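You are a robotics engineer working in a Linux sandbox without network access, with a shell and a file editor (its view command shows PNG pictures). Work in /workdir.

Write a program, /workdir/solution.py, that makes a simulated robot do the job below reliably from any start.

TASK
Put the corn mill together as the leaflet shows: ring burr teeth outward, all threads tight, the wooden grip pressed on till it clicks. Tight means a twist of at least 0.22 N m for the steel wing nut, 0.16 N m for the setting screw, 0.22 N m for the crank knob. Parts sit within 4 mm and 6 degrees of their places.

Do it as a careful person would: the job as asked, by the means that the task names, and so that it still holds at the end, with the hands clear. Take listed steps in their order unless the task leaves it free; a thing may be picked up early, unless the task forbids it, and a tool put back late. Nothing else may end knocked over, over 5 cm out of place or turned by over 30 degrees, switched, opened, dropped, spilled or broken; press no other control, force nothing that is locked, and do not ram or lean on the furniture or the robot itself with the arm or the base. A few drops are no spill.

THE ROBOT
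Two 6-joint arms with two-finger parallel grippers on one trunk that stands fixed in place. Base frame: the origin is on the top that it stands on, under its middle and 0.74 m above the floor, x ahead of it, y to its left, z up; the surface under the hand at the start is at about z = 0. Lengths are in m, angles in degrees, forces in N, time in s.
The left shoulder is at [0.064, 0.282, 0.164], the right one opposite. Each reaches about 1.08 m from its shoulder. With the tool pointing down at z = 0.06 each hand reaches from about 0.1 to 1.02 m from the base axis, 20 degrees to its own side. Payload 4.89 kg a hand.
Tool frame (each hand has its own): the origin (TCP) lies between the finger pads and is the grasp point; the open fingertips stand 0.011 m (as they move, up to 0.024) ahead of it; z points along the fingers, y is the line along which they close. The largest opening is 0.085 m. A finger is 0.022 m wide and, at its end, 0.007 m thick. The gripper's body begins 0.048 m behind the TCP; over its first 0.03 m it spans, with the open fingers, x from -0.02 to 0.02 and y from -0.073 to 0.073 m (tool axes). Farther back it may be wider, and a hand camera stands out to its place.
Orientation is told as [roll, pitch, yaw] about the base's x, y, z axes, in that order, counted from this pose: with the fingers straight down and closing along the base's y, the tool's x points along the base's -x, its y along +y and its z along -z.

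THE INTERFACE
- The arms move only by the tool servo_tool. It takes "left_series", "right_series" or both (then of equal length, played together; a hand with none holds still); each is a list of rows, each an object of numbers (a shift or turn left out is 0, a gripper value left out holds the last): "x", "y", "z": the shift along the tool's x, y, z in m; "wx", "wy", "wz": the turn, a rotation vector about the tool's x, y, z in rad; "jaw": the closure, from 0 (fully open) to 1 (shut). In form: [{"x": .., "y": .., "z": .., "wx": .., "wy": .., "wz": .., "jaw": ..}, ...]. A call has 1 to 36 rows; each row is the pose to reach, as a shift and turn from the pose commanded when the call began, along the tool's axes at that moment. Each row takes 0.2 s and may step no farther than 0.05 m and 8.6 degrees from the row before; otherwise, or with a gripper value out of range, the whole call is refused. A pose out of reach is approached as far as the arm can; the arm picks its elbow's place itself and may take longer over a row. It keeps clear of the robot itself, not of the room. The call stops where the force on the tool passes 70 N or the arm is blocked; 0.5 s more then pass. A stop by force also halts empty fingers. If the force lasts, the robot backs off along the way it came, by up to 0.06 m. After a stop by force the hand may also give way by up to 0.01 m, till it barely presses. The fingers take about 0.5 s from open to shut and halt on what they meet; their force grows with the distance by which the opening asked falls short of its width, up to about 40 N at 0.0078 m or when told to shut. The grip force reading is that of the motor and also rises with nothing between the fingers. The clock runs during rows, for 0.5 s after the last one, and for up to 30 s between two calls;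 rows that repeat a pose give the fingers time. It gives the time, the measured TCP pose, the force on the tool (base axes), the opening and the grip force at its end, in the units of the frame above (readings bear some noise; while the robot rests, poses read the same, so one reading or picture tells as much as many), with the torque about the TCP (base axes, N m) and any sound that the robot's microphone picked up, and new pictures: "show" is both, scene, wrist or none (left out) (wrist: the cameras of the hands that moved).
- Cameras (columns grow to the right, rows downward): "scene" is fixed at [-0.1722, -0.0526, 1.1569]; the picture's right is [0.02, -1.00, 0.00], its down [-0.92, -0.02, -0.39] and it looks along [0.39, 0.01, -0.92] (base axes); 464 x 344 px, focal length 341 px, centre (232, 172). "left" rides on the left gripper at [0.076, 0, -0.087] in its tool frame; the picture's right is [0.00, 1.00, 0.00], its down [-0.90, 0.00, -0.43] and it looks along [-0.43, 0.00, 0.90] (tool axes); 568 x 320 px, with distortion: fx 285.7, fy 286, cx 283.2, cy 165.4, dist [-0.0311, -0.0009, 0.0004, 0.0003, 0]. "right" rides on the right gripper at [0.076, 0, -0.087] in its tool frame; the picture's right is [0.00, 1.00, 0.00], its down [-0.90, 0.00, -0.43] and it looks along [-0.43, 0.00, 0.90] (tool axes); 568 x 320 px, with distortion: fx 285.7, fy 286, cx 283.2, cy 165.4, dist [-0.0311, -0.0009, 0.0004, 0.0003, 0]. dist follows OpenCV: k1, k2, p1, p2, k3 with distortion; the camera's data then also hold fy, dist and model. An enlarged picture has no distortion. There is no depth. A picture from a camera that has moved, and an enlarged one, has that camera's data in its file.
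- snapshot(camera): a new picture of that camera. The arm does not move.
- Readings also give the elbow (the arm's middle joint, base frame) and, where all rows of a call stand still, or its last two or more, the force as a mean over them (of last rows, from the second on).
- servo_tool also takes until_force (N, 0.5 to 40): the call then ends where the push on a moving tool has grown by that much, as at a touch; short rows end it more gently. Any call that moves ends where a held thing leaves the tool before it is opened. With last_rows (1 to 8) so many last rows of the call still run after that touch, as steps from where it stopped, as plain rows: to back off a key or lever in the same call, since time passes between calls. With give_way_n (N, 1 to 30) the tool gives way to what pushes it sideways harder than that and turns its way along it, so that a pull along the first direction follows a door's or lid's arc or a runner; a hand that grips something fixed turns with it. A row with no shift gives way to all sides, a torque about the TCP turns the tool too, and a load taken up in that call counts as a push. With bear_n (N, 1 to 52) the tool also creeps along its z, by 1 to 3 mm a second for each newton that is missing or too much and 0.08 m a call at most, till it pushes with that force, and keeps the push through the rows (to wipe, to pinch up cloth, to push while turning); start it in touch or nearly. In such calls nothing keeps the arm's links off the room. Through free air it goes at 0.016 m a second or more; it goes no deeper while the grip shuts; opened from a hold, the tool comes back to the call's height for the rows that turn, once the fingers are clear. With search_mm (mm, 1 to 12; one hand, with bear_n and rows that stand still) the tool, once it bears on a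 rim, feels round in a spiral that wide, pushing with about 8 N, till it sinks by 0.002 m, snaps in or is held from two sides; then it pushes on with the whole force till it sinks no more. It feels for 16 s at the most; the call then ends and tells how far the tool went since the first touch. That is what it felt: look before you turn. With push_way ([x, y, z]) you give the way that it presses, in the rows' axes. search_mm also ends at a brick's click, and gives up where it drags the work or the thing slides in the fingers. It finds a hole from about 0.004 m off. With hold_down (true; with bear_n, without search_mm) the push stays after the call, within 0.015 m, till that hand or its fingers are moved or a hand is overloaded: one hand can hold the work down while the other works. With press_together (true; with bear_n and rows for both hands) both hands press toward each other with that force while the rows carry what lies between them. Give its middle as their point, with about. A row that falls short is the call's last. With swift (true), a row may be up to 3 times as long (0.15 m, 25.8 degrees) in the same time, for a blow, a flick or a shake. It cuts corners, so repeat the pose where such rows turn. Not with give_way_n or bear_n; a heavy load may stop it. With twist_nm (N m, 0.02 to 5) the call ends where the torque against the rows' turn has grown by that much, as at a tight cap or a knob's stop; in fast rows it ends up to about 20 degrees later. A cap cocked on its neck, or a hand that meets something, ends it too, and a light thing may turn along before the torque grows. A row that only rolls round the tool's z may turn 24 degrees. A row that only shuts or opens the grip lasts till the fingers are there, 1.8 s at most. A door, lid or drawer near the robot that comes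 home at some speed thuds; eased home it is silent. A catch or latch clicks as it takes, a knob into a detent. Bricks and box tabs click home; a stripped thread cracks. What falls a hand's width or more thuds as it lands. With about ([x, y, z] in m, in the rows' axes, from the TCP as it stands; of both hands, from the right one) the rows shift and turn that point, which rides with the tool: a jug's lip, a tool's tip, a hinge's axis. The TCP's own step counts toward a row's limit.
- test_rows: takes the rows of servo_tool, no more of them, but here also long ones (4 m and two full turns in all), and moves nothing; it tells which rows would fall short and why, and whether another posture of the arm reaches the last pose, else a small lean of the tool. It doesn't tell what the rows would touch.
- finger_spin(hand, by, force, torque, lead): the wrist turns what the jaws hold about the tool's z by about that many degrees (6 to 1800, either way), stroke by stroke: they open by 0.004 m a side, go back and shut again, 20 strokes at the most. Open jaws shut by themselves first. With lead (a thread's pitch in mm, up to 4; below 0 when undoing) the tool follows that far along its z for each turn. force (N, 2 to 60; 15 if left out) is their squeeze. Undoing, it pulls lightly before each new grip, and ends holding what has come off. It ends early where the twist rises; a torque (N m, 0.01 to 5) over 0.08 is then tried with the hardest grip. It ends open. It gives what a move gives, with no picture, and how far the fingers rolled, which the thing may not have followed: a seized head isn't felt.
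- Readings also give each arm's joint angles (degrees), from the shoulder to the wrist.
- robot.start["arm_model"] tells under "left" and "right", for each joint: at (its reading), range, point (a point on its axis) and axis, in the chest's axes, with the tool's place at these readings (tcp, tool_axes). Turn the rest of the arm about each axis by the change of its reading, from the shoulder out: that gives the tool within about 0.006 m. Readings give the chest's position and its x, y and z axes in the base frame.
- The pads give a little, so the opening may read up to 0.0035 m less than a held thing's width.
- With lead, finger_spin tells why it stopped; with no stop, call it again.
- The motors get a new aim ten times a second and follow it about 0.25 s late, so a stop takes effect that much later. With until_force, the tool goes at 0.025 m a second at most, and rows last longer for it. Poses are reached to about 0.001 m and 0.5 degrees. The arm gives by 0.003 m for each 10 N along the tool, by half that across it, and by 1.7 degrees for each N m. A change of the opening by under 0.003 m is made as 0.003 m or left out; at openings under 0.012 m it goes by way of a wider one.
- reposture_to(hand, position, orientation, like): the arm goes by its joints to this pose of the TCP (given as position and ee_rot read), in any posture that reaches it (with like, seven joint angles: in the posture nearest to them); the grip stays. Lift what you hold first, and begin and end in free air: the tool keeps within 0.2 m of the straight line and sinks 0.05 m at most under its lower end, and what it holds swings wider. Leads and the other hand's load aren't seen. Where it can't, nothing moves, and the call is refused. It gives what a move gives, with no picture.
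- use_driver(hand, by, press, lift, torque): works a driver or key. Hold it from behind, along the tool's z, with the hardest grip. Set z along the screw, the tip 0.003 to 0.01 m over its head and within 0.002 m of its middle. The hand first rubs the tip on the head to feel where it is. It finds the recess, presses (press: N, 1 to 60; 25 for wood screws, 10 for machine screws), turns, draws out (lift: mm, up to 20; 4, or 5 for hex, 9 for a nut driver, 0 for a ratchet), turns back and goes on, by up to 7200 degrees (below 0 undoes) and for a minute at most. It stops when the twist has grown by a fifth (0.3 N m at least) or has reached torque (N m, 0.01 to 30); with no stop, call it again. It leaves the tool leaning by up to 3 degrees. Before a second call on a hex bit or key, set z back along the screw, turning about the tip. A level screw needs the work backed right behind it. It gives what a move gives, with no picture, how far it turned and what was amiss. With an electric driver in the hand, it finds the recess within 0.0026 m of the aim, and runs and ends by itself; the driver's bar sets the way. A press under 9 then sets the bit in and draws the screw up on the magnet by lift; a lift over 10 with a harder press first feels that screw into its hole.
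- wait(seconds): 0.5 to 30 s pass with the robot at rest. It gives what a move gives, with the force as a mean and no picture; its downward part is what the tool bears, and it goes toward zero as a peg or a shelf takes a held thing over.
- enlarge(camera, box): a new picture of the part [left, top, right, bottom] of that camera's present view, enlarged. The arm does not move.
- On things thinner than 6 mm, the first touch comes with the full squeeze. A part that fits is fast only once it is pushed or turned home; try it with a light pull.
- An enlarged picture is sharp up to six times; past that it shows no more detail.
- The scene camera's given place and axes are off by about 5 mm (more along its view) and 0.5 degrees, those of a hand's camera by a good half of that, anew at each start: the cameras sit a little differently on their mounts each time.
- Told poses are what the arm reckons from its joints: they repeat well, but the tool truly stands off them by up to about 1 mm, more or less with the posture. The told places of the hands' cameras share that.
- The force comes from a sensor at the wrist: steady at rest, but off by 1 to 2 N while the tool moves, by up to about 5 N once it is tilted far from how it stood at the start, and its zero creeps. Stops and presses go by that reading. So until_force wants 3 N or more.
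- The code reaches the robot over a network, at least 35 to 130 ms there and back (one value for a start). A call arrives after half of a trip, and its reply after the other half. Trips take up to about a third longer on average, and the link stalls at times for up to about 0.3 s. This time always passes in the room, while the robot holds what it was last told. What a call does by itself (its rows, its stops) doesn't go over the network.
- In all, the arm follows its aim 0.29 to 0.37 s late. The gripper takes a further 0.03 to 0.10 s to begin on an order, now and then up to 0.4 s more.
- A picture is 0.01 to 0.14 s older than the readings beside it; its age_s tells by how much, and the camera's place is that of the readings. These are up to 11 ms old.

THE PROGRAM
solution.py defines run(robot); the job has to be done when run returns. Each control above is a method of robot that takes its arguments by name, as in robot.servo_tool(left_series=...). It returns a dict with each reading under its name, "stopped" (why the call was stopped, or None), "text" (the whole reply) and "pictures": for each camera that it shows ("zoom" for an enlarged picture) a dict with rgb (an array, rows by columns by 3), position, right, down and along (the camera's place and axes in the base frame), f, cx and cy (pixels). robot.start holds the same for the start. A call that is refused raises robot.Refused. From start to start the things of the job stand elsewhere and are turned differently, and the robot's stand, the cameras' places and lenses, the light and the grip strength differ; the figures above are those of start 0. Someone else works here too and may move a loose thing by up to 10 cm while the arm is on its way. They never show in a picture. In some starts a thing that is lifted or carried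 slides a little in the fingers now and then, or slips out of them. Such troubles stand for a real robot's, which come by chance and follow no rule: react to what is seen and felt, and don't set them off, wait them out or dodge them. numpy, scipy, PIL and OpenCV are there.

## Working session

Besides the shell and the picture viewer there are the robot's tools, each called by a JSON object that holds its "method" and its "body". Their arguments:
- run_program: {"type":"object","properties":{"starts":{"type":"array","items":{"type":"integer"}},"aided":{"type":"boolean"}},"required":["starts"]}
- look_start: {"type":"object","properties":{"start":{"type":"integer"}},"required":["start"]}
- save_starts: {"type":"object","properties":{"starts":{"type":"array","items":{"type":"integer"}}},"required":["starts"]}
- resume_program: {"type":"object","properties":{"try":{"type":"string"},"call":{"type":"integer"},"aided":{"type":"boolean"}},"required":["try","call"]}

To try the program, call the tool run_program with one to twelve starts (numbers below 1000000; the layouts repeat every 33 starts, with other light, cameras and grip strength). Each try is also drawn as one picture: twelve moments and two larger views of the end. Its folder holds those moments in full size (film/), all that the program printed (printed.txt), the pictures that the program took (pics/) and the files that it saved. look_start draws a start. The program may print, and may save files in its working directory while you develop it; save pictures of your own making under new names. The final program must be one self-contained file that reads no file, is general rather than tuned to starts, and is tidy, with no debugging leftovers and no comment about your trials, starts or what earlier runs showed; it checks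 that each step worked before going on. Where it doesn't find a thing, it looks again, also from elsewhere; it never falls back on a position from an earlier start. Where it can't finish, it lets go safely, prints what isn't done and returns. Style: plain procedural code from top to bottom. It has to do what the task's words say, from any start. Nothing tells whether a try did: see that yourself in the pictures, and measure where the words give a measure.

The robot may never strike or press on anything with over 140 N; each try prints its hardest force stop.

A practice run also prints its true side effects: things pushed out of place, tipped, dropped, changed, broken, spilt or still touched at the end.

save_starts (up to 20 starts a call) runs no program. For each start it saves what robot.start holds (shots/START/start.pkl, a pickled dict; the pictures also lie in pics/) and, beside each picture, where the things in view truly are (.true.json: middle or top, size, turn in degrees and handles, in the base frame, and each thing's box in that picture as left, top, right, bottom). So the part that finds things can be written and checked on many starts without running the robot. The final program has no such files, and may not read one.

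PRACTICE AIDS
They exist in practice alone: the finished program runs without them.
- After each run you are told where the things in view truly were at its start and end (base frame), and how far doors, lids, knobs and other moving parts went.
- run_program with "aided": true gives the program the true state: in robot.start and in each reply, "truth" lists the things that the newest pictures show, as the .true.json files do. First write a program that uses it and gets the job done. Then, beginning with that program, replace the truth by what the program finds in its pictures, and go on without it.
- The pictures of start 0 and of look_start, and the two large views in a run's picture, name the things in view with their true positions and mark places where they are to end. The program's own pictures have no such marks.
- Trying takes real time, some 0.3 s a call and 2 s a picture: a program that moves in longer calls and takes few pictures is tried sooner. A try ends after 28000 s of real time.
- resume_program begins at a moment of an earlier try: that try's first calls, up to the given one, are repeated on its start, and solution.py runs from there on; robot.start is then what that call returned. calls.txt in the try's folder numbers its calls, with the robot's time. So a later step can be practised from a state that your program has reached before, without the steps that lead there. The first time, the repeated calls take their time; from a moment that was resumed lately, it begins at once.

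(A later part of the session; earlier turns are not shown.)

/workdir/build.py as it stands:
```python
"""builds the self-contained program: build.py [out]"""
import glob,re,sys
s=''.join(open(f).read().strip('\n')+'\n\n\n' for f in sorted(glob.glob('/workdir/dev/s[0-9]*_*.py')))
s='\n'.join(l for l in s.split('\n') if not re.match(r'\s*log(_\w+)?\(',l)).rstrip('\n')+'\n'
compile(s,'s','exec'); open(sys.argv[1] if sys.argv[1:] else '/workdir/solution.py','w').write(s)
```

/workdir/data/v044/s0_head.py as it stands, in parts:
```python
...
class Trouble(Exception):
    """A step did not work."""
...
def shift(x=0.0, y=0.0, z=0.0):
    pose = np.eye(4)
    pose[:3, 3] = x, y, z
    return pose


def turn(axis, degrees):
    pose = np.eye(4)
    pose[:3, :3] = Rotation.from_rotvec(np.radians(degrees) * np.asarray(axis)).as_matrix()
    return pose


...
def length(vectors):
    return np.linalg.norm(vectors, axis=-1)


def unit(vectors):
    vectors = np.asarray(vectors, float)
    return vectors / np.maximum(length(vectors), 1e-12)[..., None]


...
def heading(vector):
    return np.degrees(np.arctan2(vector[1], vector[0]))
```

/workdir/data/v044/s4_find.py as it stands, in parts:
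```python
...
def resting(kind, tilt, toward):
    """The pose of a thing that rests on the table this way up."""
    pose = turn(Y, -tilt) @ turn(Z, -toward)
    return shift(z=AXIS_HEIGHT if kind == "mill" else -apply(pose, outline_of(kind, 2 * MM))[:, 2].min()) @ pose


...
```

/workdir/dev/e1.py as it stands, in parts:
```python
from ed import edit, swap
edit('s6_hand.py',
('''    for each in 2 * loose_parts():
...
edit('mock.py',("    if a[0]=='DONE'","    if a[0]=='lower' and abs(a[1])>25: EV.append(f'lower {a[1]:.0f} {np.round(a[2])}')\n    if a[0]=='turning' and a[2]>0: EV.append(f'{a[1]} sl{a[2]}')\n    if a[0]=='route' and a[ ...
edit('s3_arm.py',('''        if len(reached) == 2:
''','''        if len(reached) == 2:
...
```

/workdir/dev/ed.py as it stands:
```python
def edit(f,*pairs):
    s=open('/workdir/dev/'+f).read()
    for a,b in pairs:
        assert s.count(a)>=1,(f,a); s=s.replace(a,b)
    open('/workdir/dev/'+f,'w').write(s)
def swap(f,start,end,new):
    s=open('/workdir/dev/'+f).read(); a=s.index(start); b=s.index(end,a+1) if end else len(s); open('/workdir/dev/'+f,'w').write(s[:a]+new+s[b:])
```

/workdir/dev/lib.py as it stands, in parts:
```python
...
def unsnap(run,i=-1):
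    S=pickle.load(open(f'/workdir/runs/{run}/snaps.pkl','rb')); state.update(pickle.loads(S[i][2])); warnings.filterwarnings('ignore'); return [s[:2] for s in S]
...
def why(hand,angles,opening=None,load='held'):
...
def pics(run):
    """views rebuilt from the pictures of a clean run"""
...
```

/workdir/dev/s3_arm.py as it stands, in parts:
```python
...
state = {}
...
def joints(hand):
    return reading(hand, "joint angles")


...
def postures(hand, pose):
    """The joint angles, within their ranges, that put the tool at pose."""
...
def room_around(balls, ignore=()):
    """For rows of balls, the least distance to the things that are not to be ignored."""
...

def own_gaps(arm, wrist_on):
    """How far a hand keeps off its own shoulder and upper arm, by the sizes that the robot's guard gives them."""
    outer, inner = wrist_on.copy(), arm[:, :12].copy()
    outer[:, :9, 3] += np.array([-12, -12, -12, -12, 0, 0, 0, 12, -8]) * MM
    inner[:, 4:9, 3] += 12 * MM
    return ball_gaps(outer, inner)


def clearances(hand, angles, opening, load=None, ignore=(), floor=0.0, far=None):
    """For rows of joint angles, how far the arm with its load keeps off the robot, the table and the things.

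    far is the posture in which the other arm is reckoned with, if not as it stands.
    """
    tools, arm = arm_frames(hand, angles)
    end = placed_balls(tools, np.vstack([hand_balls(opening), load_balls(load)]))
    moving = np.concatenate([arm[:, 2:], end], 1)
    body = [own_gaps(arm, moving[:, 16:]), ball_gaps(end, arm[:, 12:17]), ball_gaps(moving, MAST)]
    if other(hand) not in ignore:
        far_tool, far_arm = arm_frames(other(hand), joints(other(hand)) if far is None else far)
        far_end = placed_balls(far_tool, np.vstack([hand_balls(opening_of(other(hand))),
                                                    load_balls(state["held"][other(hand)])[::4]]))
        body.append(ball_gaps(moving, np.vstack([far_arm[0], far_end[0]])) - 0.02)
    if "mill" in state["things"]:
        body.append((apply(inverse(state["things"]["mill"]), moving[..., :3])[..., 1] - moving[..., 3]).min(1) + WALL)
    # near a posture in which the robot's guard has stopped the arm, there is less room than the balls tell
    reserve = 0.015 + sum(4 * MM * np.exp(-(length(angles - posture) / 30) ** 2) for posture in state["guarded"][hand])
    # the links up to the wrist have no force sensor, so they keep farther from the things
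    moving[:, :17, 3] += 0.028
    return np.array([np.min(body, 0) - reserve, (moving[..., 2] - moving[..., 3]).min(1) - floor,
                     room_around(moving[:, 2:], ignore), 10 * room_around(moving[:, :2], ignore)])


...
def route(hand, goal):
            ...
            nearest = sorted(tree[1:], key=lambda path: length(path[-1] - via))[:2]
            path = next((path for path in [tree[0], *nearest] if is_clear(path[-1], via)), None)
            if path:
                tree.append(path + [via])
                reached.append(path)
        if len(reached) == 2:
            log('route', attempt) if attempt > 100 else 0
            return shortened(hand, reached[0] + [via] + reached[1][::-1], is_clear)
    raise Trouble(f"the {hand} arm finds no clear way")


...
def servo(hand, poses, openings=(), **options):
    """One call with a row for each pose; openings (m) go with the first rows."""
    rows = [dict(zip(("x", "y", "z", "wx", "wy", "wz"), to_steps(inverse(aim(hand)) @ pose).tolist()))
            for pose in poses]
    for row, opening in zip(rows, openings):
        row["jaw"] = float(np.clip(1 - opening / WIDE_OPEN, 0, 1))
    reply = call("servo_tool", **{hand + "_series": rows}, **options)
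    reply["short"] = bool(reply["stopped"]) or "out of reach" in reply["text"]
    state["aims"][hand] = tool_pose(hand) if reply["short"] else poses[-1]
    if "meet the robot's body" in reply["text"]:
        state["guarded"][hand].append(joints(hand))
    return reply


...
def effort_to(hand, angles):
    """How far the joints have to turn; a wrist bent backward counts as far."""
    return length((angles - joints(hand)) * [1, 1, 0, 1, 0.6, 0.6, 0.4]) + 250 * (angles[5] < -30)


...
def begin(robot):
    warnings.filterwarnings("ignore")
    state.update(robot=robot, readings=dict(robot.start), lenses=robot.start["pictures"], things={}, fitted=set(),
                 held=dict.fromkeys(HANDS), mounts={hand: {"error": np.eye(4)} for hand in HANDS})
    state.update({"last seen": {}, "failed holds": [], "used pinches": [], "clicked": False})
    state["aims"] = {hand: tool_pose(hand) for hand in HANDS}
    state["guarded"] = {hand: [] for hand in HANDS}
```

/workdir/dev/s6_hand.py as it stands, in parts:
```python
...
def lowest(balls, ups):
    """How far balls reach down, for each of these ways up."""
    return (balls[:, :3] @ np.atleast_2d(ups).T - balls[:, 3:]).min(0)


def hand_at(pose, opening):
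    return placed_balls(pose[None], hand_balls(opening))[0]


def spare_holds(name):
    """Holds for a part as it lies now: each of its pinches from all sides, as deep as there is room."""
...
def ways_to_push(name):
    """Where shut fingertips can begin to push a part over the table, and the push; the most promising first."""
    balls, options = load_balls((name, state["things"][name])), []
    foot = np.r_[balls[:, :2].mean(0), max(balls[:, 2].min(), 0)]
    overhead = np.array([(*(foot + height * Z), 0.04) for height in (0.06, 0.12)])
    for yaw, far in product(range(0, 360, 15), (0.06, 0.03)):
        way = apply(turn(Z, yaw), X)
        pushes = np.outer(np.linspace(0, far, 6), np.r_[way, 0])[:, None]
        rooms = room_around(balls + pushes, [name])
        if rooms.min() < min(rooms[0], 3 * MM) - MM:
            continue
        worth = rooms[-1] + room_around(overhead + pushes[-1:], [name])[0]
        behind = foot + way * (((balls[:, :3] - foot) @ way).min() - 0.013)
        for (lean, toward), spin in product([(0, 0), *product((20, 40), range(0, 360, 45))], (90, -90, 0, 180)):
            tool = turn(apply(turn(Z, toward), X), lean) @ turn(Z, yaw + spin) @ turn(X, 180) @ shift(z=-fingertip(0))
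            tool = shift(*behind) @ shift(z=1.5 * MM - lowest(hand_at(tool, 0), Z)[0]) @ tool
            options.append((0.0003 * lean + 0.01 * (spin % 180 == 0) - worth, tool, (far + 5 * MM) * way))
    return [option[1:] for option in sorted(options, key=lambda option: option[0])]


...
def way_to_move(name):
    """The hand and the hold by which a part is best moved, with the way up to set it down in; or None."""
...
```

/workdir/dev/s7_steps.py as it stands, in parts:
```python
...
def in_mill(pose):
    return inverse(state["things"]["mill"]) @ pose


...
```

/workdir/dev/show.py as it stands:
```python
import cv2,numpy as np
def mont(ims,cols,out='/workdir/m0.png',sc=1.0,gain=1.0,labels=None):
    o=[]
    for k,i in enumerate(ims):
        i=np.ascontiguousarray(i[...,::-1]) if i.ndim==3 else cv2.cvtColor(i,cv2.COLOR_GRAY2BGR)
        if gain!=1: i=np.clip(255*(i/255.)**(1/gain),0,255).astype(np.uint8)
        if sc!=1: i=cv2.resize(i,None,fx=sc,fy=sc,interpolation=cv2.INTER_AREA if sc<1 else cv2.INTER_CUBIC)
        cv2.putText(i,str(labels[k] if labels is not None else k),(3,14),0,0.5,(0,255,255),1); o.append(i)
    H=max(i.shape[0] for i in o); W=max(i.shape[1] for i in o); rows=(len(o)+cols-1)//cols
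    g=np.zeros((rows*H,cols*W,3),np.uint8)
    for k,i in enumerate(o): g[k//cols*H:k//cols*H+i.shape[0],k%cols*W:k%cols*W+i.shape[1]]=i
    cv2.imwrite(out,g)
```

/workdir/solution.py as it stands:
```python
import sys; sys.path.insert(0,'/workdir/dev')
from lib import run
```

```bash
cd /workdir/dev; python - <<'E'
from ed import edit, swap
edit('s3_arm.py',
('''def own_gaps(''','''def count_near(angles, others):
    """How many of the other postures lie near these joint angles, counted softly."""
    return sum(np.exp(-(length(angles - each) / 30) ** 2) for each in others)


def own_gaps('''),
('''sum(4 * MM * np.exp(-(length(angles - posture) / 30) ** 2) for posture in state["guarded"][hand])''','''4 * MM * count_near(angles, state["guard stops"][hand])'''),
('state["guarded"][hand].append','state["guard stops"][hand].append'),
('''    state["guarded"] = {hand: [] for hand in HANDS}
''','''    state.update({key: {hand: [] for hand in HANDS} for key in ("guard stops", "dead ends")})
'''),
('''    raise Trouble(f"the {hand} arm finds no clear way")''','''    state["dead ends"][hand].append(goal)
    raise Trouble(f"the {hand} arm finds no clear way")'''),
('''a wrist bent backward counts as far."""
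    return length((angles - joints(hand)) * [1, 1, 0, 1, 0.6, 0.6, 0.4]) + 250 * (angles[5] < -30)''','''a wrist bent backward counts as far, as does a goal to which no way led."""
    return (length((angles - joints(hand)) * [1, 1, 0, 1, 0.6, 0.6, 0.4]) + 250 * (angles[5] < -30)
            + 500 * count_near(angles, state["dead ends"][hand]))'''))
E
(REAL=1 OMP_NUM_THREADS=1 python mock.py 2020,2021,2022 - 0.008 | cut -c1-500 > /tmp/m1.txt &) ; OMP_NUM_THREADS=1 timeout 500 python mock.py 110 115 0.008 | cut -c1-400; cat /tmp/m1.txt
```

```text
110 OK [ 0.37 -0.01] 58s aside nut 2; drop nut 1 0; drop screw 90; aside hopper; aside crank; drop crank 0; drop crank 90; aside crank x2; drop crank 0; aside grip
111 FAIL hub [ 0.32 -0.09] 180s aside hub; drop hub 147; push out hub x6; !the hub can't be picked up x9; !the hub could not be fitted
112 OK [0.31 0.07] 64s aside auger; aside yoke; aside hopper; drop ring 0; drop yoke 104; aside yoke; nut 1 sl5; nut 2 sl4; screw sl7; rrt101; lower 90 [-63.]; knob sl12; lower 27 [-27.]
113 OK [ 0.31 -0.1 ] 57s drop ring 0 x2; nut 2 sl26; screw sl5; aside grip; aside hopper; drop grip 90
114 OK [ 0.36 -0.1 ] 56s aside hub; rrt103; drop ring 180; aside ring x2; drop ring 0; drop nut 2 94; aside nut 2; drop nut 2 0; nut 2 sl3; aside knob; aside hopper; drop knob 180; aside knob; knob sl2
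L 0 2020 OK [0.35 0.08] 116s drop ring 0; drop hub 180; aside yoke; aside hub; drop hub 147; aside hub; !the right arm finds no clear way; aside hub; rrt712; rrt921; drop yoke 0; drop yoke 180; aside yoke; nut 1 sl2; nut 2 sl1; screw sl3; rrt125; aside grip; drop grip 90 x2; aside grip; drop grip 90
L 2 2021 OK [0.37 0.01] 41s aside nut 2; aside hopper; rrt103; nut 1 sl7; nut 2 sl7; screw sl4; aside grip
L 3 2022 OK [0.37 0.1 ] 83s aside nut 1; aside hopper; drop ring 180; aside ring x3; drop nut 1 0; drop crank 0; drop hopper 0; drop hopper nan
```

```bash
cd /workdir/dev; cat > t5.py <<'E'
from lib import *
import lib
lib.snap=lambda *a:0
print=__import__('builtins').print
S=unsnap('mock/111',1); P=state['things']['hub']; print(P[:3,3],P[:3,2],in_mill(P)[:3,3]); print({k:v[:2,3].round(2).tolist() for k,v in state['things'].items()})
E
python t5.py; cd ..; python build.py; awk 'length>120' solution.py; wc -l solution.py; python -m pyflakes solution.py 2>&1 | head; python - <<'E'
import ast,re
s=open('/workdir/solution.py').read(); t=ast.parse(s)
names=[n.name for n in t.body if isinstance(n,(ast.FunctionDef,ast.ClassDef))]+[x.id for n in t.body if isinstance(n,ast.Assign) for tt in n.targets for x in ast.walk(tt) if isinstance(x,ast.Name)]
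print([n for n in names if len(re.findall(r'\b'+n+r'\b',s))<2])
for f in t.body:
    if isinstance(f,ast.FunctionDef):
        st={x.id for x in ast.walk(f) if isinstance(x,ast.Name) and isinstance(x.ctx,ast.Store)}|{a.arg for a in f.args.args}; ld={x.id for x in ast.walk(f) if isinstance(x,ast.Name) and isinstance(x.ctx,ast.Load)}
        if st-ld-{'_'}: print(f.name,st-ld-{'_'})
print(re.findall(r'.*\blog\w*\(.*',s))
E
```

```text
[ 0.8469 -0.0011  0.031 ] [ 0.5295 -0.1274 -0.8387] [-0.104  -0.5312 -0.0917]
{'leaflet': [0.65, -0.34], 'mill': [0.32, -0.09], 'yoke': [0.12, -0.16], 'crank': [0.18, 0.17], 'block': [0.34, -0.47], 'grip': [0.18, 0.03], 'screw': [0.21, -0.46], 'nut 2': [0.18, 0.1], 'ring': [0.32, -0.09], 'auger': [0.32, -0.0], 'knob': [0.43, -0.07], 'hopper': [0.47, 0.14], 'nut 1': [0.5, -0.03], 'hub': [0.85, -0.0]}
2269 solution.py
python3.13: No module named pyflakes
['run']
calibrate {'views'}
['        red, green, blue = np.log(view["rgb"].astype(np.float32) + 25).transpose(2, 0, 1)', '        red, green, blue = np.log(smooth + 8).transpose(2, 0, 1)']
```

```bash
cd /workdir/dev; python - <<'E'
from ed import edit, swap
edit('s6_hand.py',
('''        worth = rooms[-1] + room_around(overhead + pushes[-1:], [name])[0]
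''','''        remoteness = max(0, length(foot + far * way - 0.35 * X) - 0.25)
        worth = rooms[-1] + room_around(overhead + pushes[-1:], [name])[0] - 0.3 * remoteness
'''))
E
OMP_NUM_THREADS=1 timeout 500 python mock.py 111 112 0.008 | cut -c1-400; cd ..; python build.py; awk 'length>120' solution.py; python -c "import solution"; cp solution.py data/sol_047.py; mkdir -p data/v047; cp dev/s[0-9]*.py data/v047/
```

```text
111 FAIL hub [ 0.32 -0.09] 240s aside hub; drop hub 147; push out hub x8; !the hub can't be picked up; push out hub x8; !the hub can't be picked up; push out hub x9; !the hub can't be picked up; push out hub x9; !the hub can't be picked up; push out hub x9; !the hub can't be picked up; push out hub x9; !the hub can't be picked up; push out hub x9; !the hub can't be picked up; push out hub x9; !the
```

```bash
cd /workdir/dev; cat > t5.py <<'E'
from lib import *
import lib
lib.snap=lambda *a:0
print=__import__('builtins').print
for i in (1,2,3):
    S=unsnap('mock/111',i); P=state['things']['hub']; print(P[:3,3],P[:3,2],np.degrees(np.arccos(P[2,2])),heading(P[2,:3]),len(spare_holds('hub')))
for z in (0,0.0005,-0.0005,0.002):
  print(z,[ (state['things'].__setitem__('hub',shift(.45,.05,z)@resting('hub',147,t)),len(spare_holds('hub')))[1] for t in range(0,31,5)])
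E
python t5.py
```

```text
[ 0.6506 -0.022   0.031 ] [ 0.5295 -0.1274 -0.8387] 147.0 0.0 108
[ 0.6506 -0.022   0.031 ] [ 0.5295 -0.1274 -0.8387] 147.0 0.0 108
[ 0.6809 -0.0045  0.031 ] [ 0.5295 -0.1274 -0.8387] 147.0 0.0 108
0 [108, 112, 112, 112, 112, 112, 108]
0.0005 [108, 112, 112, 112, 112, 112, 108]
-0.0005 [108, 112, 112, 112, 112, 112, 108]
0.002 [108, 112, 112, 112, 112, 112, 108]
```

```bash
cd /workdir/dev; cat > t5.py <<'E'
from lib import *
import lib
lib.snap=lambda *a:0
print=__import__('builtins').print
S=unsnap('mock/111',1); P=state['things']['hub']
H=spare_holds('hub'); print(sorted({(round(h['width']*1e3),round(np.degrees(np.arccos(-(P@h['pose'])[2,2]))/10)*10,round(heading((P@h['pose'])[:3,2])/20)*20) for h in H}))
for h in H[:6:2]:
    T=P@h['pose']; print(lowest(hand_at(T,h['opening']),Z),room_around(hand_at(T,h['opening'])[None],['hub']),[[why(k,a) for a in postures(k,T)] for k in HANDS])
state['things']={k:v for k,v in state['things'].items() if k in('mill','leaflet')}
for x,y in ((.45,-.25),(.25,-.25),(.5,.05),(.65,0)):
    out=[]
    for yaw in range(0,360,45):
        state['things']['hub']=shift(x,y)@turn(Z,yaw)@resting('hub',147,0); w=way_to_move('hub'); out.append(w and w[0][0]+str(round(w[1]['width']*1e3)))
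    print(x,y,out)
E
python t5.py | cut -c1-900
```

```text
[(7, 30, 160), (7, 60, -180), (7, 60, -160), (7, 60, 140), (7, 60, 160)]
[0.0066] [-0.0253] [[], ['leaflet -25 floor -13 hub 23']]
[0.0097] [-0.0176] [[], ['leaflet -20 floor -10 hub 21']]
[0.0057] [-0.0487] [[], ['leaflet -49 floor -15 hub 24']]
0.45 -0.25 ['r7', 'r7', 'r7', 'r7', None, 'r7', 'r7', 'l7']
0.25 -0.25 ['r7', None, 'r7', 'r7', 'r7', 'r7', 'r7', 'r7']
0.5 0.05 ['l7', 'l7', 'l7', 'r7', 'l7', 'l7', 'l7', 'l7']
0.65 0 ['l7', 'r7', None, None, None, 'l7', 'l7', 'l7']
```

{"method": "run_program", "body": {"starts": [198,199,200,201,202,203,204,205,206,207,208,209]}}

```text
start 198: the program ran to its end; ended at 1827 s after 840 calls; force stops 0; side effects: none; picture: runs/047_start198/film.png
truly, at the start (base frame, m): ring burr middle [0.256, -0.049, 0.005], turned 62.0 degrees; mill auger middle [0.503, -0.059, 0.02], turned -3.0 degrees; hub burr middle [0.09, -0.17, 0.015], turned 20.0 degrees; mill yoke middle [0.395, -0.14, 0.01], turned 33.0 degrees; corn mill crank middle [0.211, 0.255, 0.03], turned 57.0 degrees; corn hopper middle [0.529, 0.355, 0.045], turned 99.0 degrees; steel wing nut middle [0.232, 0.05, 0.009], turned 72.0 degrees; steel wing nut middle [0.178, 0.132, 0.009], turned 166.0 degrees; setting screw middle [0.376, -0.384, 0.009], turned -38.0 degrees; crank knob middle [0.445, 0.133, 0.01], turned -18.0 degrees; crank grip middle [0.305, 0.485, 0.015], turned 172.0 degrees; leaflet middle [0.689, -0.144, 0.133], turned -86.0 degrees; screw block middle [0.373, -0.296, 0.018], turned -89.0 degrees
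truly, at the end (base frame, m): ring burr middle [0.347, 0.079, 0.134], turned -179.0 degrees; mill auger middle [0.347, 0.145, 0.134], turned -179.0 degrees; hub burr middle [0.347, 0.057, 0.134], turned -179.0 degrees; mill yoke middle [0.349, 0.025, 0.134], turned 115.0 degrees; corn mill crank middle [0.347, 0.238, 0.087], turned -179.0 degrees; corn hopper middle [0.347, 0.142, 0.214], turned -168.0 degrees; steel wing nut middle [0.41, 0.018, 0.135], turned 1.0 degrees; steel wing nut middle [0.286, 0.016, 0.135], turned 1.0 degrees; setting screw middle [0.349, 0.019, 0.134], turned 1.0 degrees; crank knob middle [0.343, 0.232, 0.136], turned -179.0 degrees; crank grip middle [0.348, 0.258, 0.039], turned 1.0 degrees

start 199: the program ran to its end; ended at 2077 s after 960 calls; force stops 0; side effects: none; picture: runs/047_start199/film.png
truly, at the start (base frame, m): ring burr middle [0.367, -0.13, 0.005], turned 148.0 degrees; mill auger middle [0.504, -0.244, 0.02], turned 19.0 degrees; hub burr middle [0.222, -0.421, 0.015], turned -121.0 degrees; mill yoke middle [0.149, 0.024, 0.01], turned 20.0 degrees; corn mill crank middle [0.117, 0.204, 0.03], turned -123.0 degrees; corn hopper middle [0.53, 0.305, 0.045], turned 65.0 degrees; steel wing nut middle [0.553, 0.108, 0.009], turned 37.0 degrees; steel wing nut middle [0.224, 0.015, 0.009], turned -97.0 degrees; setting screw middle [0.252, -0.167, 0.009], turned -152.0 degrees; crank knob middle [0.375, 0.261, 0.01], turned -70.0 degrees; crank grip middle [0.353, 0.183, 0.015], turned -2.0 degrees; leaflet middle [0.681, -0.186, 0.133], turned -87.0 degrees
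truly, at the end (base frame, m): ring burr middle [0.364, -0.033, 0.134], turned 2.0 degrees; mill auger middle [0.362, 0.032, 0.134], turned 3.0 degrees; hub burr middle [0.364, -0.055, 0.134], turned 2.0 degrees; mill yoke middle [0.366, -0.088, 0.134], turned -95.0 degrees; corn mill crank middle [0.357, 0.125, 0.087], turned 3.0 degrees; corn hopper middle [0.362, 0.028, 0.214], turned 97.0 degrees; steel wing nut middle [0.429, -0.093, 0.135], turned 2.0 degrees; steel wing nut middle [0.305, -0.098, 0.135], turned -178.0 degrees; setting screw middle [0.367, -0.094, 0.134], turned 2.0 degrees; crank knob middle [0.361, 0.119, 0.133], turned 2.0 degrees; crank grip middle [0.356, 0.145, 0.039], turned -178.0 degrees
hub, attempt 1: the hub has slipped out of the fingers
hub, attempt 2: the hub has slipped out of the fingers
nut 1, attempt 1: the nut 1 has slipped out of the fingers

start 200: the program ran to its end; ended at 1874 s after 851 calls; force stops 0; side effects: none; picture: runs/047_start200/film.png
truly, at the start (base frame, m): ring burr middle [0.494, 0.026, 0.005], turned -23.0 degrees; mill auger middle [0.459, -0.174, 0.02], turned -11.0 degrees; hub burr middle [0.29, -0.263, 0.015], turned 178.0 degrees; mill yoke middle [0.222, -0.08, 0.01], turned 176.0 degrees; corn mill crank middle [0.146, 0.075, 0.03], turned 174.0 degrees; corn hopper middle [0.305, 0.235, 0.045], turned 109.0 degrees; steel wing nut middle [0.336, -0.149, 0.009], turned 117.0 degrees; steel wing nut middle [0.322, -0.056, 0.009], turned 44.0 degrees; setting screw middle [0.189, -0.331, 0.009], turned -64.0 degrees; crank knob middle [0.253, 0.439, 0.01], turned 37.0 degrees; crank grip middle [0.433, 0.326, 0.015], turned 65.0 degrees
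truly, at the end (base frame, m): ring burr middle [0.372, 0.006, 0.134], turned 175.0 degrees; mill auger middle [0.378, 0.071, 0.134], turned 175.0 degrees; hub burr middle [0.37, -0.015, 0.134], turned -5.0 degrees; mill yoke middle [0.368, -0.048, 0.134], turned 109.0 degrees; corn mill crank middle [0.388, 0.164, 0.087], turned 175.0 degrees; corn hopper middle [0.377, 0.068, 0.214], turned 133.0 degrees; steel wing nut middle [0.428, -0.061, 0.135], turned -5.0 degrees; steel wing nut middle [0.305, -0.05, 0.135], turned 175.0 degrees; setting screw middle [0.367, -0.054, 0.134], turned -5.0 degrees; crank knob middle [0.386, 0.158, 0.137], turned -5.0 degrees; crank grip middle [0.391, 0.184, 0.039], turned 175.0 degrees
screw, attempt 1: the screw has slipped out of the fingers

start 201: the program ran to its end; ended at 1928 s after 918 calls; force stops 0; side effects: none; picture: runs/047_start201/film.png
truly, at the start (base frame, m): ring burr middle [0.126, -0.08, 0.005], turned -63.0 degrees; mill auger middle [0.513, -0.073, 0.02], turned -7.0 degrees; hub burr middle [0.223, -0.246, 0.015], turned -176.0 degrees; mill yoke middle [0.41, -0.124, 0.01], turned -1.0 degrees; corn mill crank middle [0.505, 0.191, 0.03], turned 46.0 degrees; corn hopper middle [0.331, 0.287, 0.045], turned 53.0 degrees; setting screw middle [0.319, -0.129, 0.009], turned -127.0 degrees; crank knob middle [0.217, 0.115, 0.01], turned -30.0 degrees; crank grip middle [0.338, 0.567, 0.015], turned 129.0 degrees; leaflet middle [0.691, -0.114, 0.133], turned -88.0 degrees
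truly, at the end (base frame, m): ring burr middle [0.368, 0.094, 0.134], turned -180.0 degrees; mill auger middle [0.368, 0.159, 0.134], turned -180.0 degrees; hub burr middle [0.368, 0.072, 0.134], turned 0.0 degrees; mill yoke middle [0.369, 0.039, 0.134], turned 96.0 degrees; corn mill crank middle [0.37, 0.252, 0.087], turned -180.0 degrees; corn hopper middle [0.368, 0.156, 0.214], turned 157.0 degrees; setting screw middle [0.369, 0.033, 0.134], turned 0.0 degrees; crank knob middle [0.371, 0.246, 0.133], turned 0.0 degrees; crank grip middle [0.372, 0.272, 0.039], turned 0.0 degrees
hub, attempt 1: it found no way there; nothing moved

start 202: the program ran to its end; ended at 2090 s after 926 calls; force stops 0; side effects: none; picture: runs/047_start202/film.png
truly, at the start (base frame, m): ring burr middle [0.255, 0.262, 0.005], turned -145.0 degrees; mill auger middle [0.405, -0.104, 0.02], turned 28.0 degrees; hub burr middle [0.123, -0.131, 0.015], turned -115.0 degrees; mill yoke middle [0.482, -0.329, 0.01], turned -22.0 degrees; corn mill crank middle [0.124, 0.152, 0.03], turned 78.0 degrees; corn hopper middle [0.446, 0.398, 0.045], turned 90.0 degrees; steel wing nut middle [0.513, 0.123, 0.009], turned 70.0 degrees; steel wing nut middle [0.505, 0.033, 0.009], turned -104.0 degrees; setting screw middle [0.351, -0.338, 0.008], turned 39.0 degrees; crank knob middle [0.362, 0.204, 0.01], turned 99.0 degrees; crank grip middle [0.416, 0.252, 0.015], turned -92.0 degrees; leaflet middle [0.667, -0.094, 0.133], turned -95.0 degrees
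truly, at the end (base frame, m): ring burr middle [0.34, 0.054, 0.134], turned -1.0 degrees; mill auger middle [0.341, 0.119, 0.134], turned 179.0 degrees; hub burr middle [0.339, 0.032, 0.134], turned 179.0 degrees; mill yoke middle [0.338, -0.001, 0.134], turned 36.0 degrees; corn mill crank middle [0.344, 0.212, 0.088], turned -176.0 degrees; corn hopper middle [0.341, 0.116, 0.214], turned 180.0 degrees; steel wing nut middle [0.276, -0.007, 0.135], turned -1.0 degrees; steel wing nut middle [0.4, -0.01, 0.135], turned -1.0 degrees; setting screw middle [0.338, -0.007, 0.134], turned -1.0 degrees; crank knob middle [0.346, 0.206, 0.135], turned -1.0 degrees; crank grip middle [0.346, 0.232, 0.039], turned 179.0 degrees
ring, attempt 1: the ring has slipped out of the fingers

start 203: the program ran to its end; ended at 1893 s after 817 calls; force stops 0; side effects: none; picture: runs/047_start203/film.png
truly, at the start (base frame, m): ring burr middle [0.196, -0.111, 0.005], turned 151.0 degrees; mill auger middle [0.431, -0.22, 0.02], turned 7.0 degrees; hub burr middle [0.171, -0.299, 0.015], turned -45.0 degrees; mill yoke middle [0.338, -0.426, 0.01], turned -81.0 degrees; corn mill crank middle [0.48, 0.119, 0.03], turned 115.0 degrees; corn hopper middle [0.351, 0.276, 0.045], turned -99.0 degrees; steel wing nut middle [0.52, -0.026, 0.009], turned 179.0 degrees; steel wing nut middle [0.322, -0.03, 0.009], turned -134.0 degrees; setting screw middle [0.352, -0.153, 0.009], turned -89.0 degrees; crank knob middle [0.233, 0.234, 0.01], turned -47.0 degrees; crank grip middle [0.397, 0.462, 0.015], turned 87.0 degrees; leaflet middle [0.665, -0.254, 0.133], turned -89.0 degrees
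truly, at the end (base frame, m): ring burr middle [0.334, 0.026, 0.134], turned 179.0 degrees; mill auger middle [0.335, 0.091, 0.134], turned 179.0 degrees; hub burr middle [0.333, 0.004, 0.134], turned -1.0 degrees; mill yoke middle [0.333, -0.029, 0.134], turned 36.0 degrees; corn mill crank middle [0.339, 0.185, 0.087], turned 179.0 degrees; corn hopper middle [0.335, 0.088, 0.214], turned -72.0 degrees; steel wing nut middle [0.271, -0.035, 0.135], turned -1.0 degrees; steel wing nut middle [0.395, -0.037, 0.135], turned -1.0 degrees; setting screw middle [0.332, -0.034, 0.134], turned -1.0 degrees; crank knob middle [0.339, 0.179, 0.137], turned -1.0 degrees; crank grip middle [0.341, 0.205, 0.039], turned -1.0 degrees
yoke, attempt 1: the yoke has slipped out of the fingers
screw, attempt 1: the screw has slipped out of the fingers

start 204: the program ran to its end; ended at 1995 s after 961 calls; force stops 0; side effects: none; picture: runs/047_start204/film.png
truly, at the start (base frame, m): ring burr middle [0.301, -0.164, 0.005], turned -177.0 degrees; mill auger middle [0.428, -0.243, 0.02], turned 0.0 degrees; mill yoke middle [0.503, -0.145, 0.01], turned -169.0 degrees; corn mill crank middle [0.45, 0.282, 0.03], turned -15.0 degrees; corn hopper middle [0.416, 0.16, 0.045], turned 167.0 degrees; steel wing nut middle [0.461, 0.039, 0.009], turned 126.0 degrees; steel wing nut middle [0.09, 0.039, 0.009], turned -94.0 degrees; setting screw middle [0.247, -0.432, 0.009], turned 121.0 degrees; crank knob middle [0.192, 0.187, 0.01], turned 153.0 degrees; crank grip middle [0.318, 0.373, 0.015], turned -44.0 degrees
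truly, at the end (base frame, m): ring burr middle [0.347, -0.051, 0.134], turned 0.0 degrees; mill auger middle [0.347, 0.014, 0.134], turned -180.0 degrees; hub burr middle [0.346, -0.073, 0.134], turned 0.0 degrees; mill yoke middle [0.347, -0.106, 0.134], turned 106.0 degrees; corn mill crank middle [0.348, 0.107, 0.087], turned 180.0 degrees; corn hopper middle [0.346, 0.01, 0.214], turned 174.0 degrees; steel wing nut middle [0.408, -0.114, 0.135], turned 180.0 degrees; steel wing nut middle [0.284, -0.114, 0.135], turned 180.0 degrees; setting screw middle [0.347, -0.112, 0.134], turned 0.0 degrees; crank grip middle [0.349, 0.127, 0.039], turned 0.0 degrees
yoke, attempt 1: the yoke has slipped out of the fingers
crank, attempt 1: the crank has slipped out of the fingers

start 205: the program ran to its end; ended at 1963 s after 871 calls; force stops 0; side effects: none; picture: runs/047_start205/film.png
truly, at the start (base frame, m): ring burr middle [0.372, -0.312, 0.005], turned -176.0 degrees; mill auger middle [0.503, -0.18, 0.02], turned -1.0 degrees; hub burr middle [0.134, -0.283, 0.015], turned -97.0 degrees; mill yoke middle [0.505, 0.074, 0.01], turned -98.0 degrees; corn mill crank middle [0.138, -0.04, 0.03], turned 58.0 degrees; corn hopper middle [0.446, 0.202, 0.045], turned 50.0 degrees; steel wing nut middle [0.207, 0.222, 0.009], turned 176.0 degrees; steel wing nut middle [0.241, -0.125, 0.009], turned 95.0 degrees; setting screw middle [0.375, -0.147, 0.009], turned 0.0 degrees; crank knob middle [0.153, 0.106, 0.01], turned 7.0 degrees; crank grip middle [0.509, 0.335, 0.015], turned 170.0 degrees; leaflet middle [0.668, -0.317, 0.133], turned -91.0 degrees; screw block middle [0.384, -0.415, 0.018], turned -89.0 degrees
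truly, at the end (base frame, m): ring burr middle [0.357, -0.04, 0.134], turned -179.0 degrees; mill auger middle [0.356, 0.025, 0.134], turned -179.0 degrees; hub burr middle [0.357, -0.062, 0.134], turned 1.0 degrees; mill yoke middle [0.359, -0.095, 0.134], turned -12.0 degrees; corn mill crank middle [0.356, 0.119, 0.087], turned -179.0 degrees; corn hopper middle [0.356, 0.022, 0.214], turned -175.0 degrees; steel wing nut middle [0.296, -0.103, 0.135], turned 1.0 degrees; setting screw middle [0.359, -0.101, 0.134], turned 1.0 degrees; crank knob middle [0.352, 0.113, 0.133], turned -179.0 degrees; crank grip middle [0.357, 0.139, 0.039], turned 1.0 degrees
nut 2, attempt 1: the nut 2 has slipped out of the fingers
grip, attempt 1: the grip has slipped out of the fingers

start 206: the program ran to its end; ended at 1870 s after 856 calls; force stops 0; side effects: none; picture: runs/047_start206/film.png
truly, at the start (base frame, m): ring burr middle [0.223, -0.244, 0.005], turned -58.0 degrees; mill auger middle [0.496, -0.38, 0.02], turned 24.0 degrees; hub burr middle [0.063, -0.19, 0.015], turned 75.0 degrees; mill yoke middle [0.516, -0.103, 0.01], turned 105.0 degrees; corn mill crank middle [0.169, 0.174, 0.03], turned 59.0 degrees; corn hopper middle [0.319, 0.177, 0.045], turned 85.0 degrees; steel wing nut middle [0.386, -0.219, 0.009], turned 139.0 degrees; setting screw middle [0.318, -0.433, 0.009], turned 114.0 degrees; crank knob middle [0.347, 0.375, 0.01], turned 63.0 degrees; crank grip middle [0.224, -0.096, 0.015], turned -60.0 degrees; screw block middle [0.405, -0.508, 0.018], turned -83.0 degrees
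truly, at the end (base frame, m): ring burr middle [0.343, -0.137, 0.134], turned -173.0 degrees; mill auger middle [0.335, -0.073, 0.134], turned -173.0 degrees; hub burr middle [0.345, -0.159, 0.134], turned -174.0 degrees; mill yoke middle [0.35, -0.192, 0.134], turned 104.0 degrees; corn mill crank middle [0.326, 0.02, 0.087], turned -174.0 degrees; corn hopper middle [0.336, -0.077, 0.214], turned -147.0 degrees; steel wing nut middle [0.411, -0.192, 0.135], turned 7.0 degrees; setting screw middle [0.35, -0.198, 0.134], turned 7.0 degrees; crank knob middle [0.327, 0.014, 0.132], turned 7.0 degrees; crank grip middle [0.325, 0.04, 0.039], turned 7.0 degrees

start 207: the program ran to its end; ended at 1950 s after 901 calls; force stops 0; side effects: none; picture: runs/047_start207/film.png
truly, at the start (base frame, m): ring burr middle [0.222, -0.081, 0.005], turned 151.0 degrees; mill auger middle [0.482, -0.198, 0.02], turned 9.0 degrees; hub burr middle [0.244, -0.31, 0.015], turned 165.0 degrees; mill yoke middle [0.39, -0.25, 0.01], turned 35.0 degrees; corn mill crank middle [0.134, 0.202, 0.03], turned -4.0 degrees; corn hopper middle [0.422, 0.276, 0.045], turned 131.0 degrees; steel wing nut middle [0.433, 0.143, 0.009], turned 30.0 degrees; setting screw middle [0.383, -0.425, 0.008], turned 58.0 degrees; crank knob middle [0.484, 0.031, 0.01], turned -32.0 degrees; crank grip middle [0.29, 0.391, 0.015], turned 152.0 degrees; leaflet middle [0.669, -0.234, 0.133], turned -91.0 degrees
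truly, at the end (base frame, m): ring burr middle [0.341, -0.024, 0.134], turned -173.0 degrees; mill auger middle [0.333, 0.041, 0.134], turned -173.0 degrees; hub burr middle [0.343, -0.046, 0.134], turned -173.0 degrees; mill yoke middle [0.348, -0.078, 0.134], turned 155.0 degrees; corn mill crank middle [0.323, 0.134, 0.087], turned -174.0 degrees; corn hopper middle [0.334, 0.038, 0.214], turned 168.0 degrees; steel wing nut middle [0.41, -0.079, 0.135], turned -173.0 degrees; steel wing nut middle [0.286, -0.093, 0.135], turned 7.0 degrees; setting screw middle [0.349, -0.084, 0.134], turned 7.0 degrees; crank knob middle [0.321, 0.127, 0.136], turned -173.0 degrees; crank grip middle [0.322, 0.153, 0.039], turned -173.0 degrees

start 208: the program ran to its end; ended at 2045 s after 893 calls; force stops 0; side effects: none; picture: runs/047_start208/film.png
truly, at the start (base frame, m): ring burr middle [0.14, 0.006, 0.005], turned 30.0 degrees; mill auger middle [0.449, -0.187, 0.02], turned -2.0 degrees; hub burr middle [0.319, -0.04, 0.015], turned 166.0 degrees; mill yoke middle [0.267, -0.189, 0.01], turned 26.0 degrees; corn mill crank middle [0.467, 0.238, 0.03], turned 153.0 degrees; corn hopper middle [0.381, 0.392, 0.045], turned 111.0 degrees; steel wing nut middle [0.531, 0.054, 0.009], turned -178.0 degrees; steel wing nut middle [0.478, 0.068, 0.009], turned -20.0 degrees; setting screw middle [0.16, -0.188, 0.009], turned -2.0 degrees; crank knob middle [0.35, 0.208, 0.01], turned -157.0 degrees; crank grip middle [0.185, 0.148, 0.015], turned -166.0 degrees; leaflet middle [0.681, -0.093, 0.133], turned -92.0 degrees
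truly, at the end (base frame, m): ring burr middle [0.337, 0.039, 0.134], turned -3.0 degrees; mill auger middle [0.341, 0.104, 0.134], turned 177.0 degrees; hub burr middle [0.336, 0.017, 0.134], turned 177.0 degrees; mill yoke middle [0.336, -0.016, 0.134], turned 118.0 degrees; corn mill crank middle [0.346, 0.197, 0.087], turned 177.0 degrees; corn hopper middle [0.34, 0.1, 0.214], turned -179.0 degrees; steel wing nut middle [0.273, -0.02, 0.135], turned 177.0 degrees; steel wing nut middle [0.396, -0.026, 0.135], turned -3.0 degrees; setting screw middle [0.335, -0.022, 0.134], turned -3.0 degrees; crank knob middle [0.344, 0.191, 0.131], turned 177.0 degrees; crank grip middle [0.349, 0.217, 0.039], turned -3.0 degrees
ring, attempt 1: the ring has slipped out of the fingers
ring, attempt 2: the ring has slipped out of the fingers
hub, attempt 1: the hub has slipped out of the fingers
nut 2, attempt 1: the nut 2 has slipped out of the fingers

start 209: the program ran to its end; ended at 564 s after 231 calls; force stops 0; side effects: none; picture: runs/047_start209/film.png
truly, at the start (base frame, m): ring burr middle [0.118, 0.037, 0.005], turned -45.0 degrees; mill auger middle [-0.099, -0.033, 0.02], turned -128.0 degrees; hub burr middle [0.074, 0.279, 0.015], turned 155.0 degrees; mill yoke middle [0.251, 0.179, 0.01], turned 150.0 degrees; corn mill crank middle [0.328, -0.32, 0.03], turned 93.0 degrees; corn hopper middle [0.134, -0.207, 0.045], turned 121.0 degrees; steel wing nut middle [0.362, -0.197, 0.009], turned 43.0 degrees; setting screw middle [0.054, 0.146, 0.009], turned -117.0 degrees; crank knob middle [0.306, -0.078, 0.01], turned 93.0 degrees; crank grip middle [0.492, -0.24, 0.015], turned -145.0 degrees
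truly, at the end (base frame, m): ring burr middle [0.54, -0.099, 0.005], turned -30.0 degrees; mill auger middle [-0.099, -0.033, 0.02], turned -128.0 degrees; hub burr middle [0.074, 0.279, 0.015], turned 155.0 degrees; mill yoke middle [0.251, 0.179, 0.01], turned 150.0 degrees; corn mill crank middle [0.328, -0.32, 0.03], turned 93.0 degrees; corn hopper middle [0.421, 0.021, 0.045], turned -149.0 degrees; steel wing nut middle [0.362, -0.197, 0.009], turned 43.0 degrees; steel wing nut middle [0.269, 0.067, 0.009], turned -41.0 degrees; setting screw middle [0.054, 0.146, 0.009], turned -117.0 degrees; crank knob middle [0.306, -0.078, 0.01], turned 93.0 degrees; crank grip middle [0.492, -0.24, 0.015], turned -145.0 degrees
ring, attempt 1: the arm has no room to put the ring on
ring, attempt 2: the arm has no room to put the ring on
ring, attempt 3: the arm has no room to put the ring on
ring, attempt 4: the arm has no room to put the ring on
ring, attempt 5: the arm has no room to put the ring on
ring, attempt 6: the arm has no room to put the ring on
ring, attempt 7: the arm has no room to put the ring on
ring, attempt 8: the arm has no room to put the ring on
ring, attempt 9: the arm has no room to put the ring on
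ring, attempt 10: the arm has no room to put the ring on
Stopped, as the ring could not be fitted. Not done: ring, auger, hub, yoke, nut 1, nut 2, screw, crank, knob, grip, hopper.
```

```bash
cd /workdir; cmp solution.py data/sol_047.py && echo same; ls runs | tail -3; ls runs/047_start201/film; python - <<'E'
from PIL import Image
print(Image.open('/workdir/runs/047_start201/film.png').size)
E
```

```text
same
047_start208
047_start209
mock
00_0s.png
01_54s.png
02_121s.png
03_172s.png
04_276s.png
05_442s.png
06_683s.png
07_886s.png
08_1097s.png
09_1286s.png
10_1589s.png
11_1928s.png
(1280, 1000)
```

View /workdir/runs/047_start201/film.png

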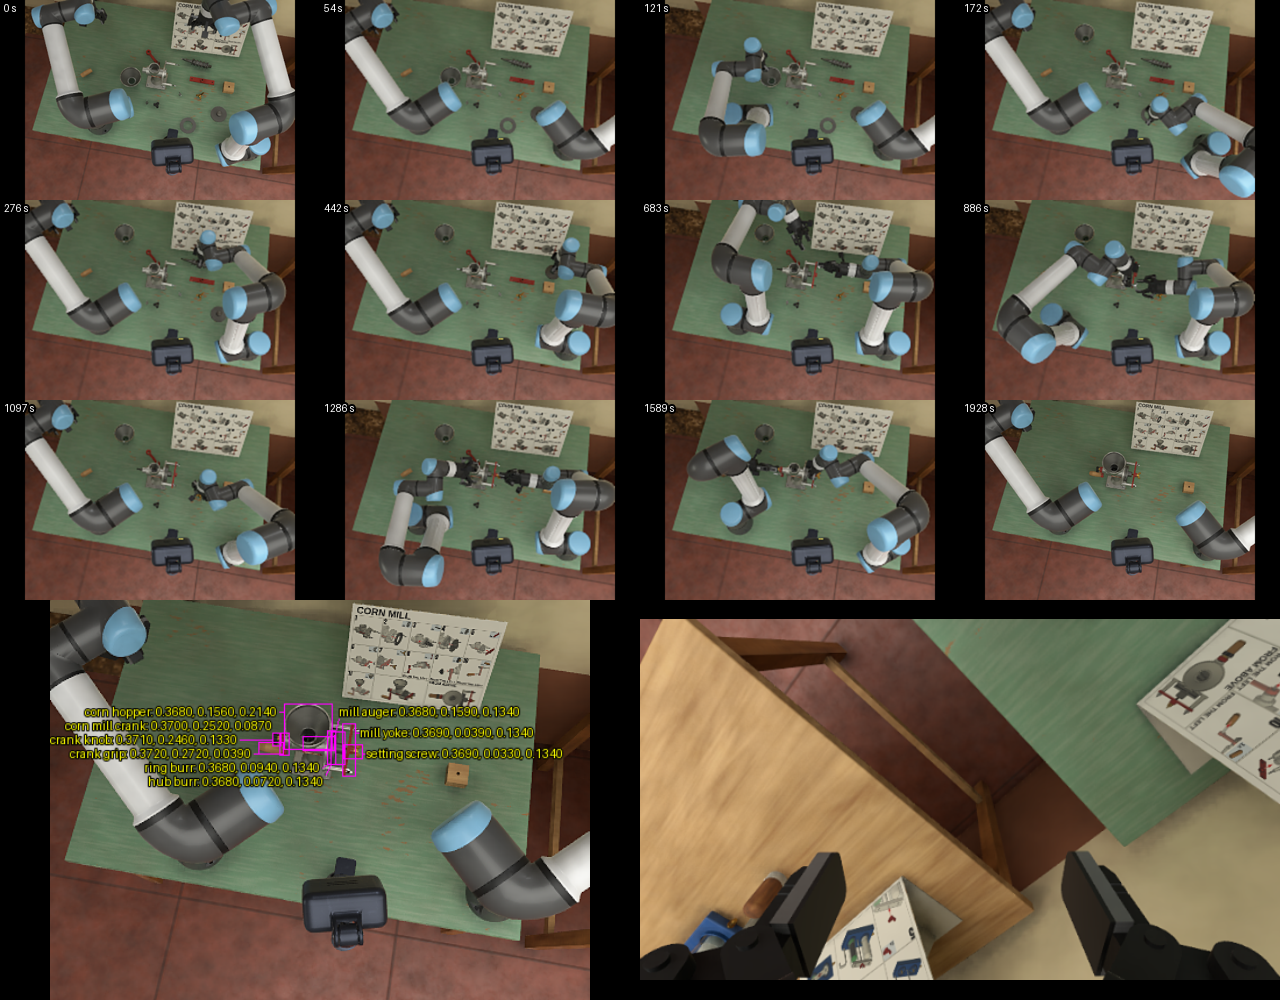

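```bash
cd /workdir/dev; cat > verify.py <<'E'
"""python verify.py RUNPREFIX [starts]: close-ups of ring, burr end and crank end of clean runs -> m0.png"""
from lib import *
import sys
def ray(v):
    h,w=v['rgb'].shape[:2]; d=unit(np.r_[(np.array([w,h])/2-v['centre'])/v['f'],1]); return v['told'][:3,3],v['told'][:3,:3]@d
def miss(v,p): o,d=ray(v); return length(np.cross(p-o,d))
rows=[]
for d in sorted(glob.glob(f'/workdir/runs/{sys.argv[1]}_start*')):
    s=d.split('start')[-1]
    if 'Stopped' in open(d+'/printed.txt').read() or (sys.argv[2:] and s not in sys.argv[2:]): continue
    V=pics(os.path.basename(d)); R=[ray(v) for v in V[-2:]]
    A=sum(np.eye(3)-np.outer(e,e) for _,e in R); hop=np.linalg.solve(A,sum((np.eye(3)-np.outer(e,e))@o for o,e in R)); ring=np.r_[hop[0],hop[1]-.063,.134]
    lev=[v for v in V if v['tool'][1,2]>.9 and abs(v['tool'][2,3]-.134)<.06 and v['tool'][1,3]<ring[1]]
    G=[[lev[0]]]
    for v in lev[1:]: G[-1].append(v) if v['id']-G[-1][-1]['id']<17 else G.append([v])
    a=next(g for g in G if len(g)>=3)[-1]; b=[v for v in lev if abs(v['tool'][0,3]-ring[0])<.04][-1]
    c=[v for v in V[-16:] if miss(v,np.r_[hop[0],hop[1]+.117,.039])<.02][-2:]
    T=[cv2.resize(np.clip(255*(v['rgb']/255.)**.75,0,255).astype(np.uint8),(398,224),interpolation=cv2.INTER_AREA) for v in [a,b,*(c*2)[:2]]]
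    cv2.putText(T[0],s,(4,20),0,.7,(255,255,0),2); rows.append(np.hstack(T))
for k in range(0,len(rows),6): cv2.imwrite(f'/workdir/m{k//6}.png',np.vstack(rows[k:k+6])[...,::-1])
E
python verify.py 047
```

```text
(no output)
```

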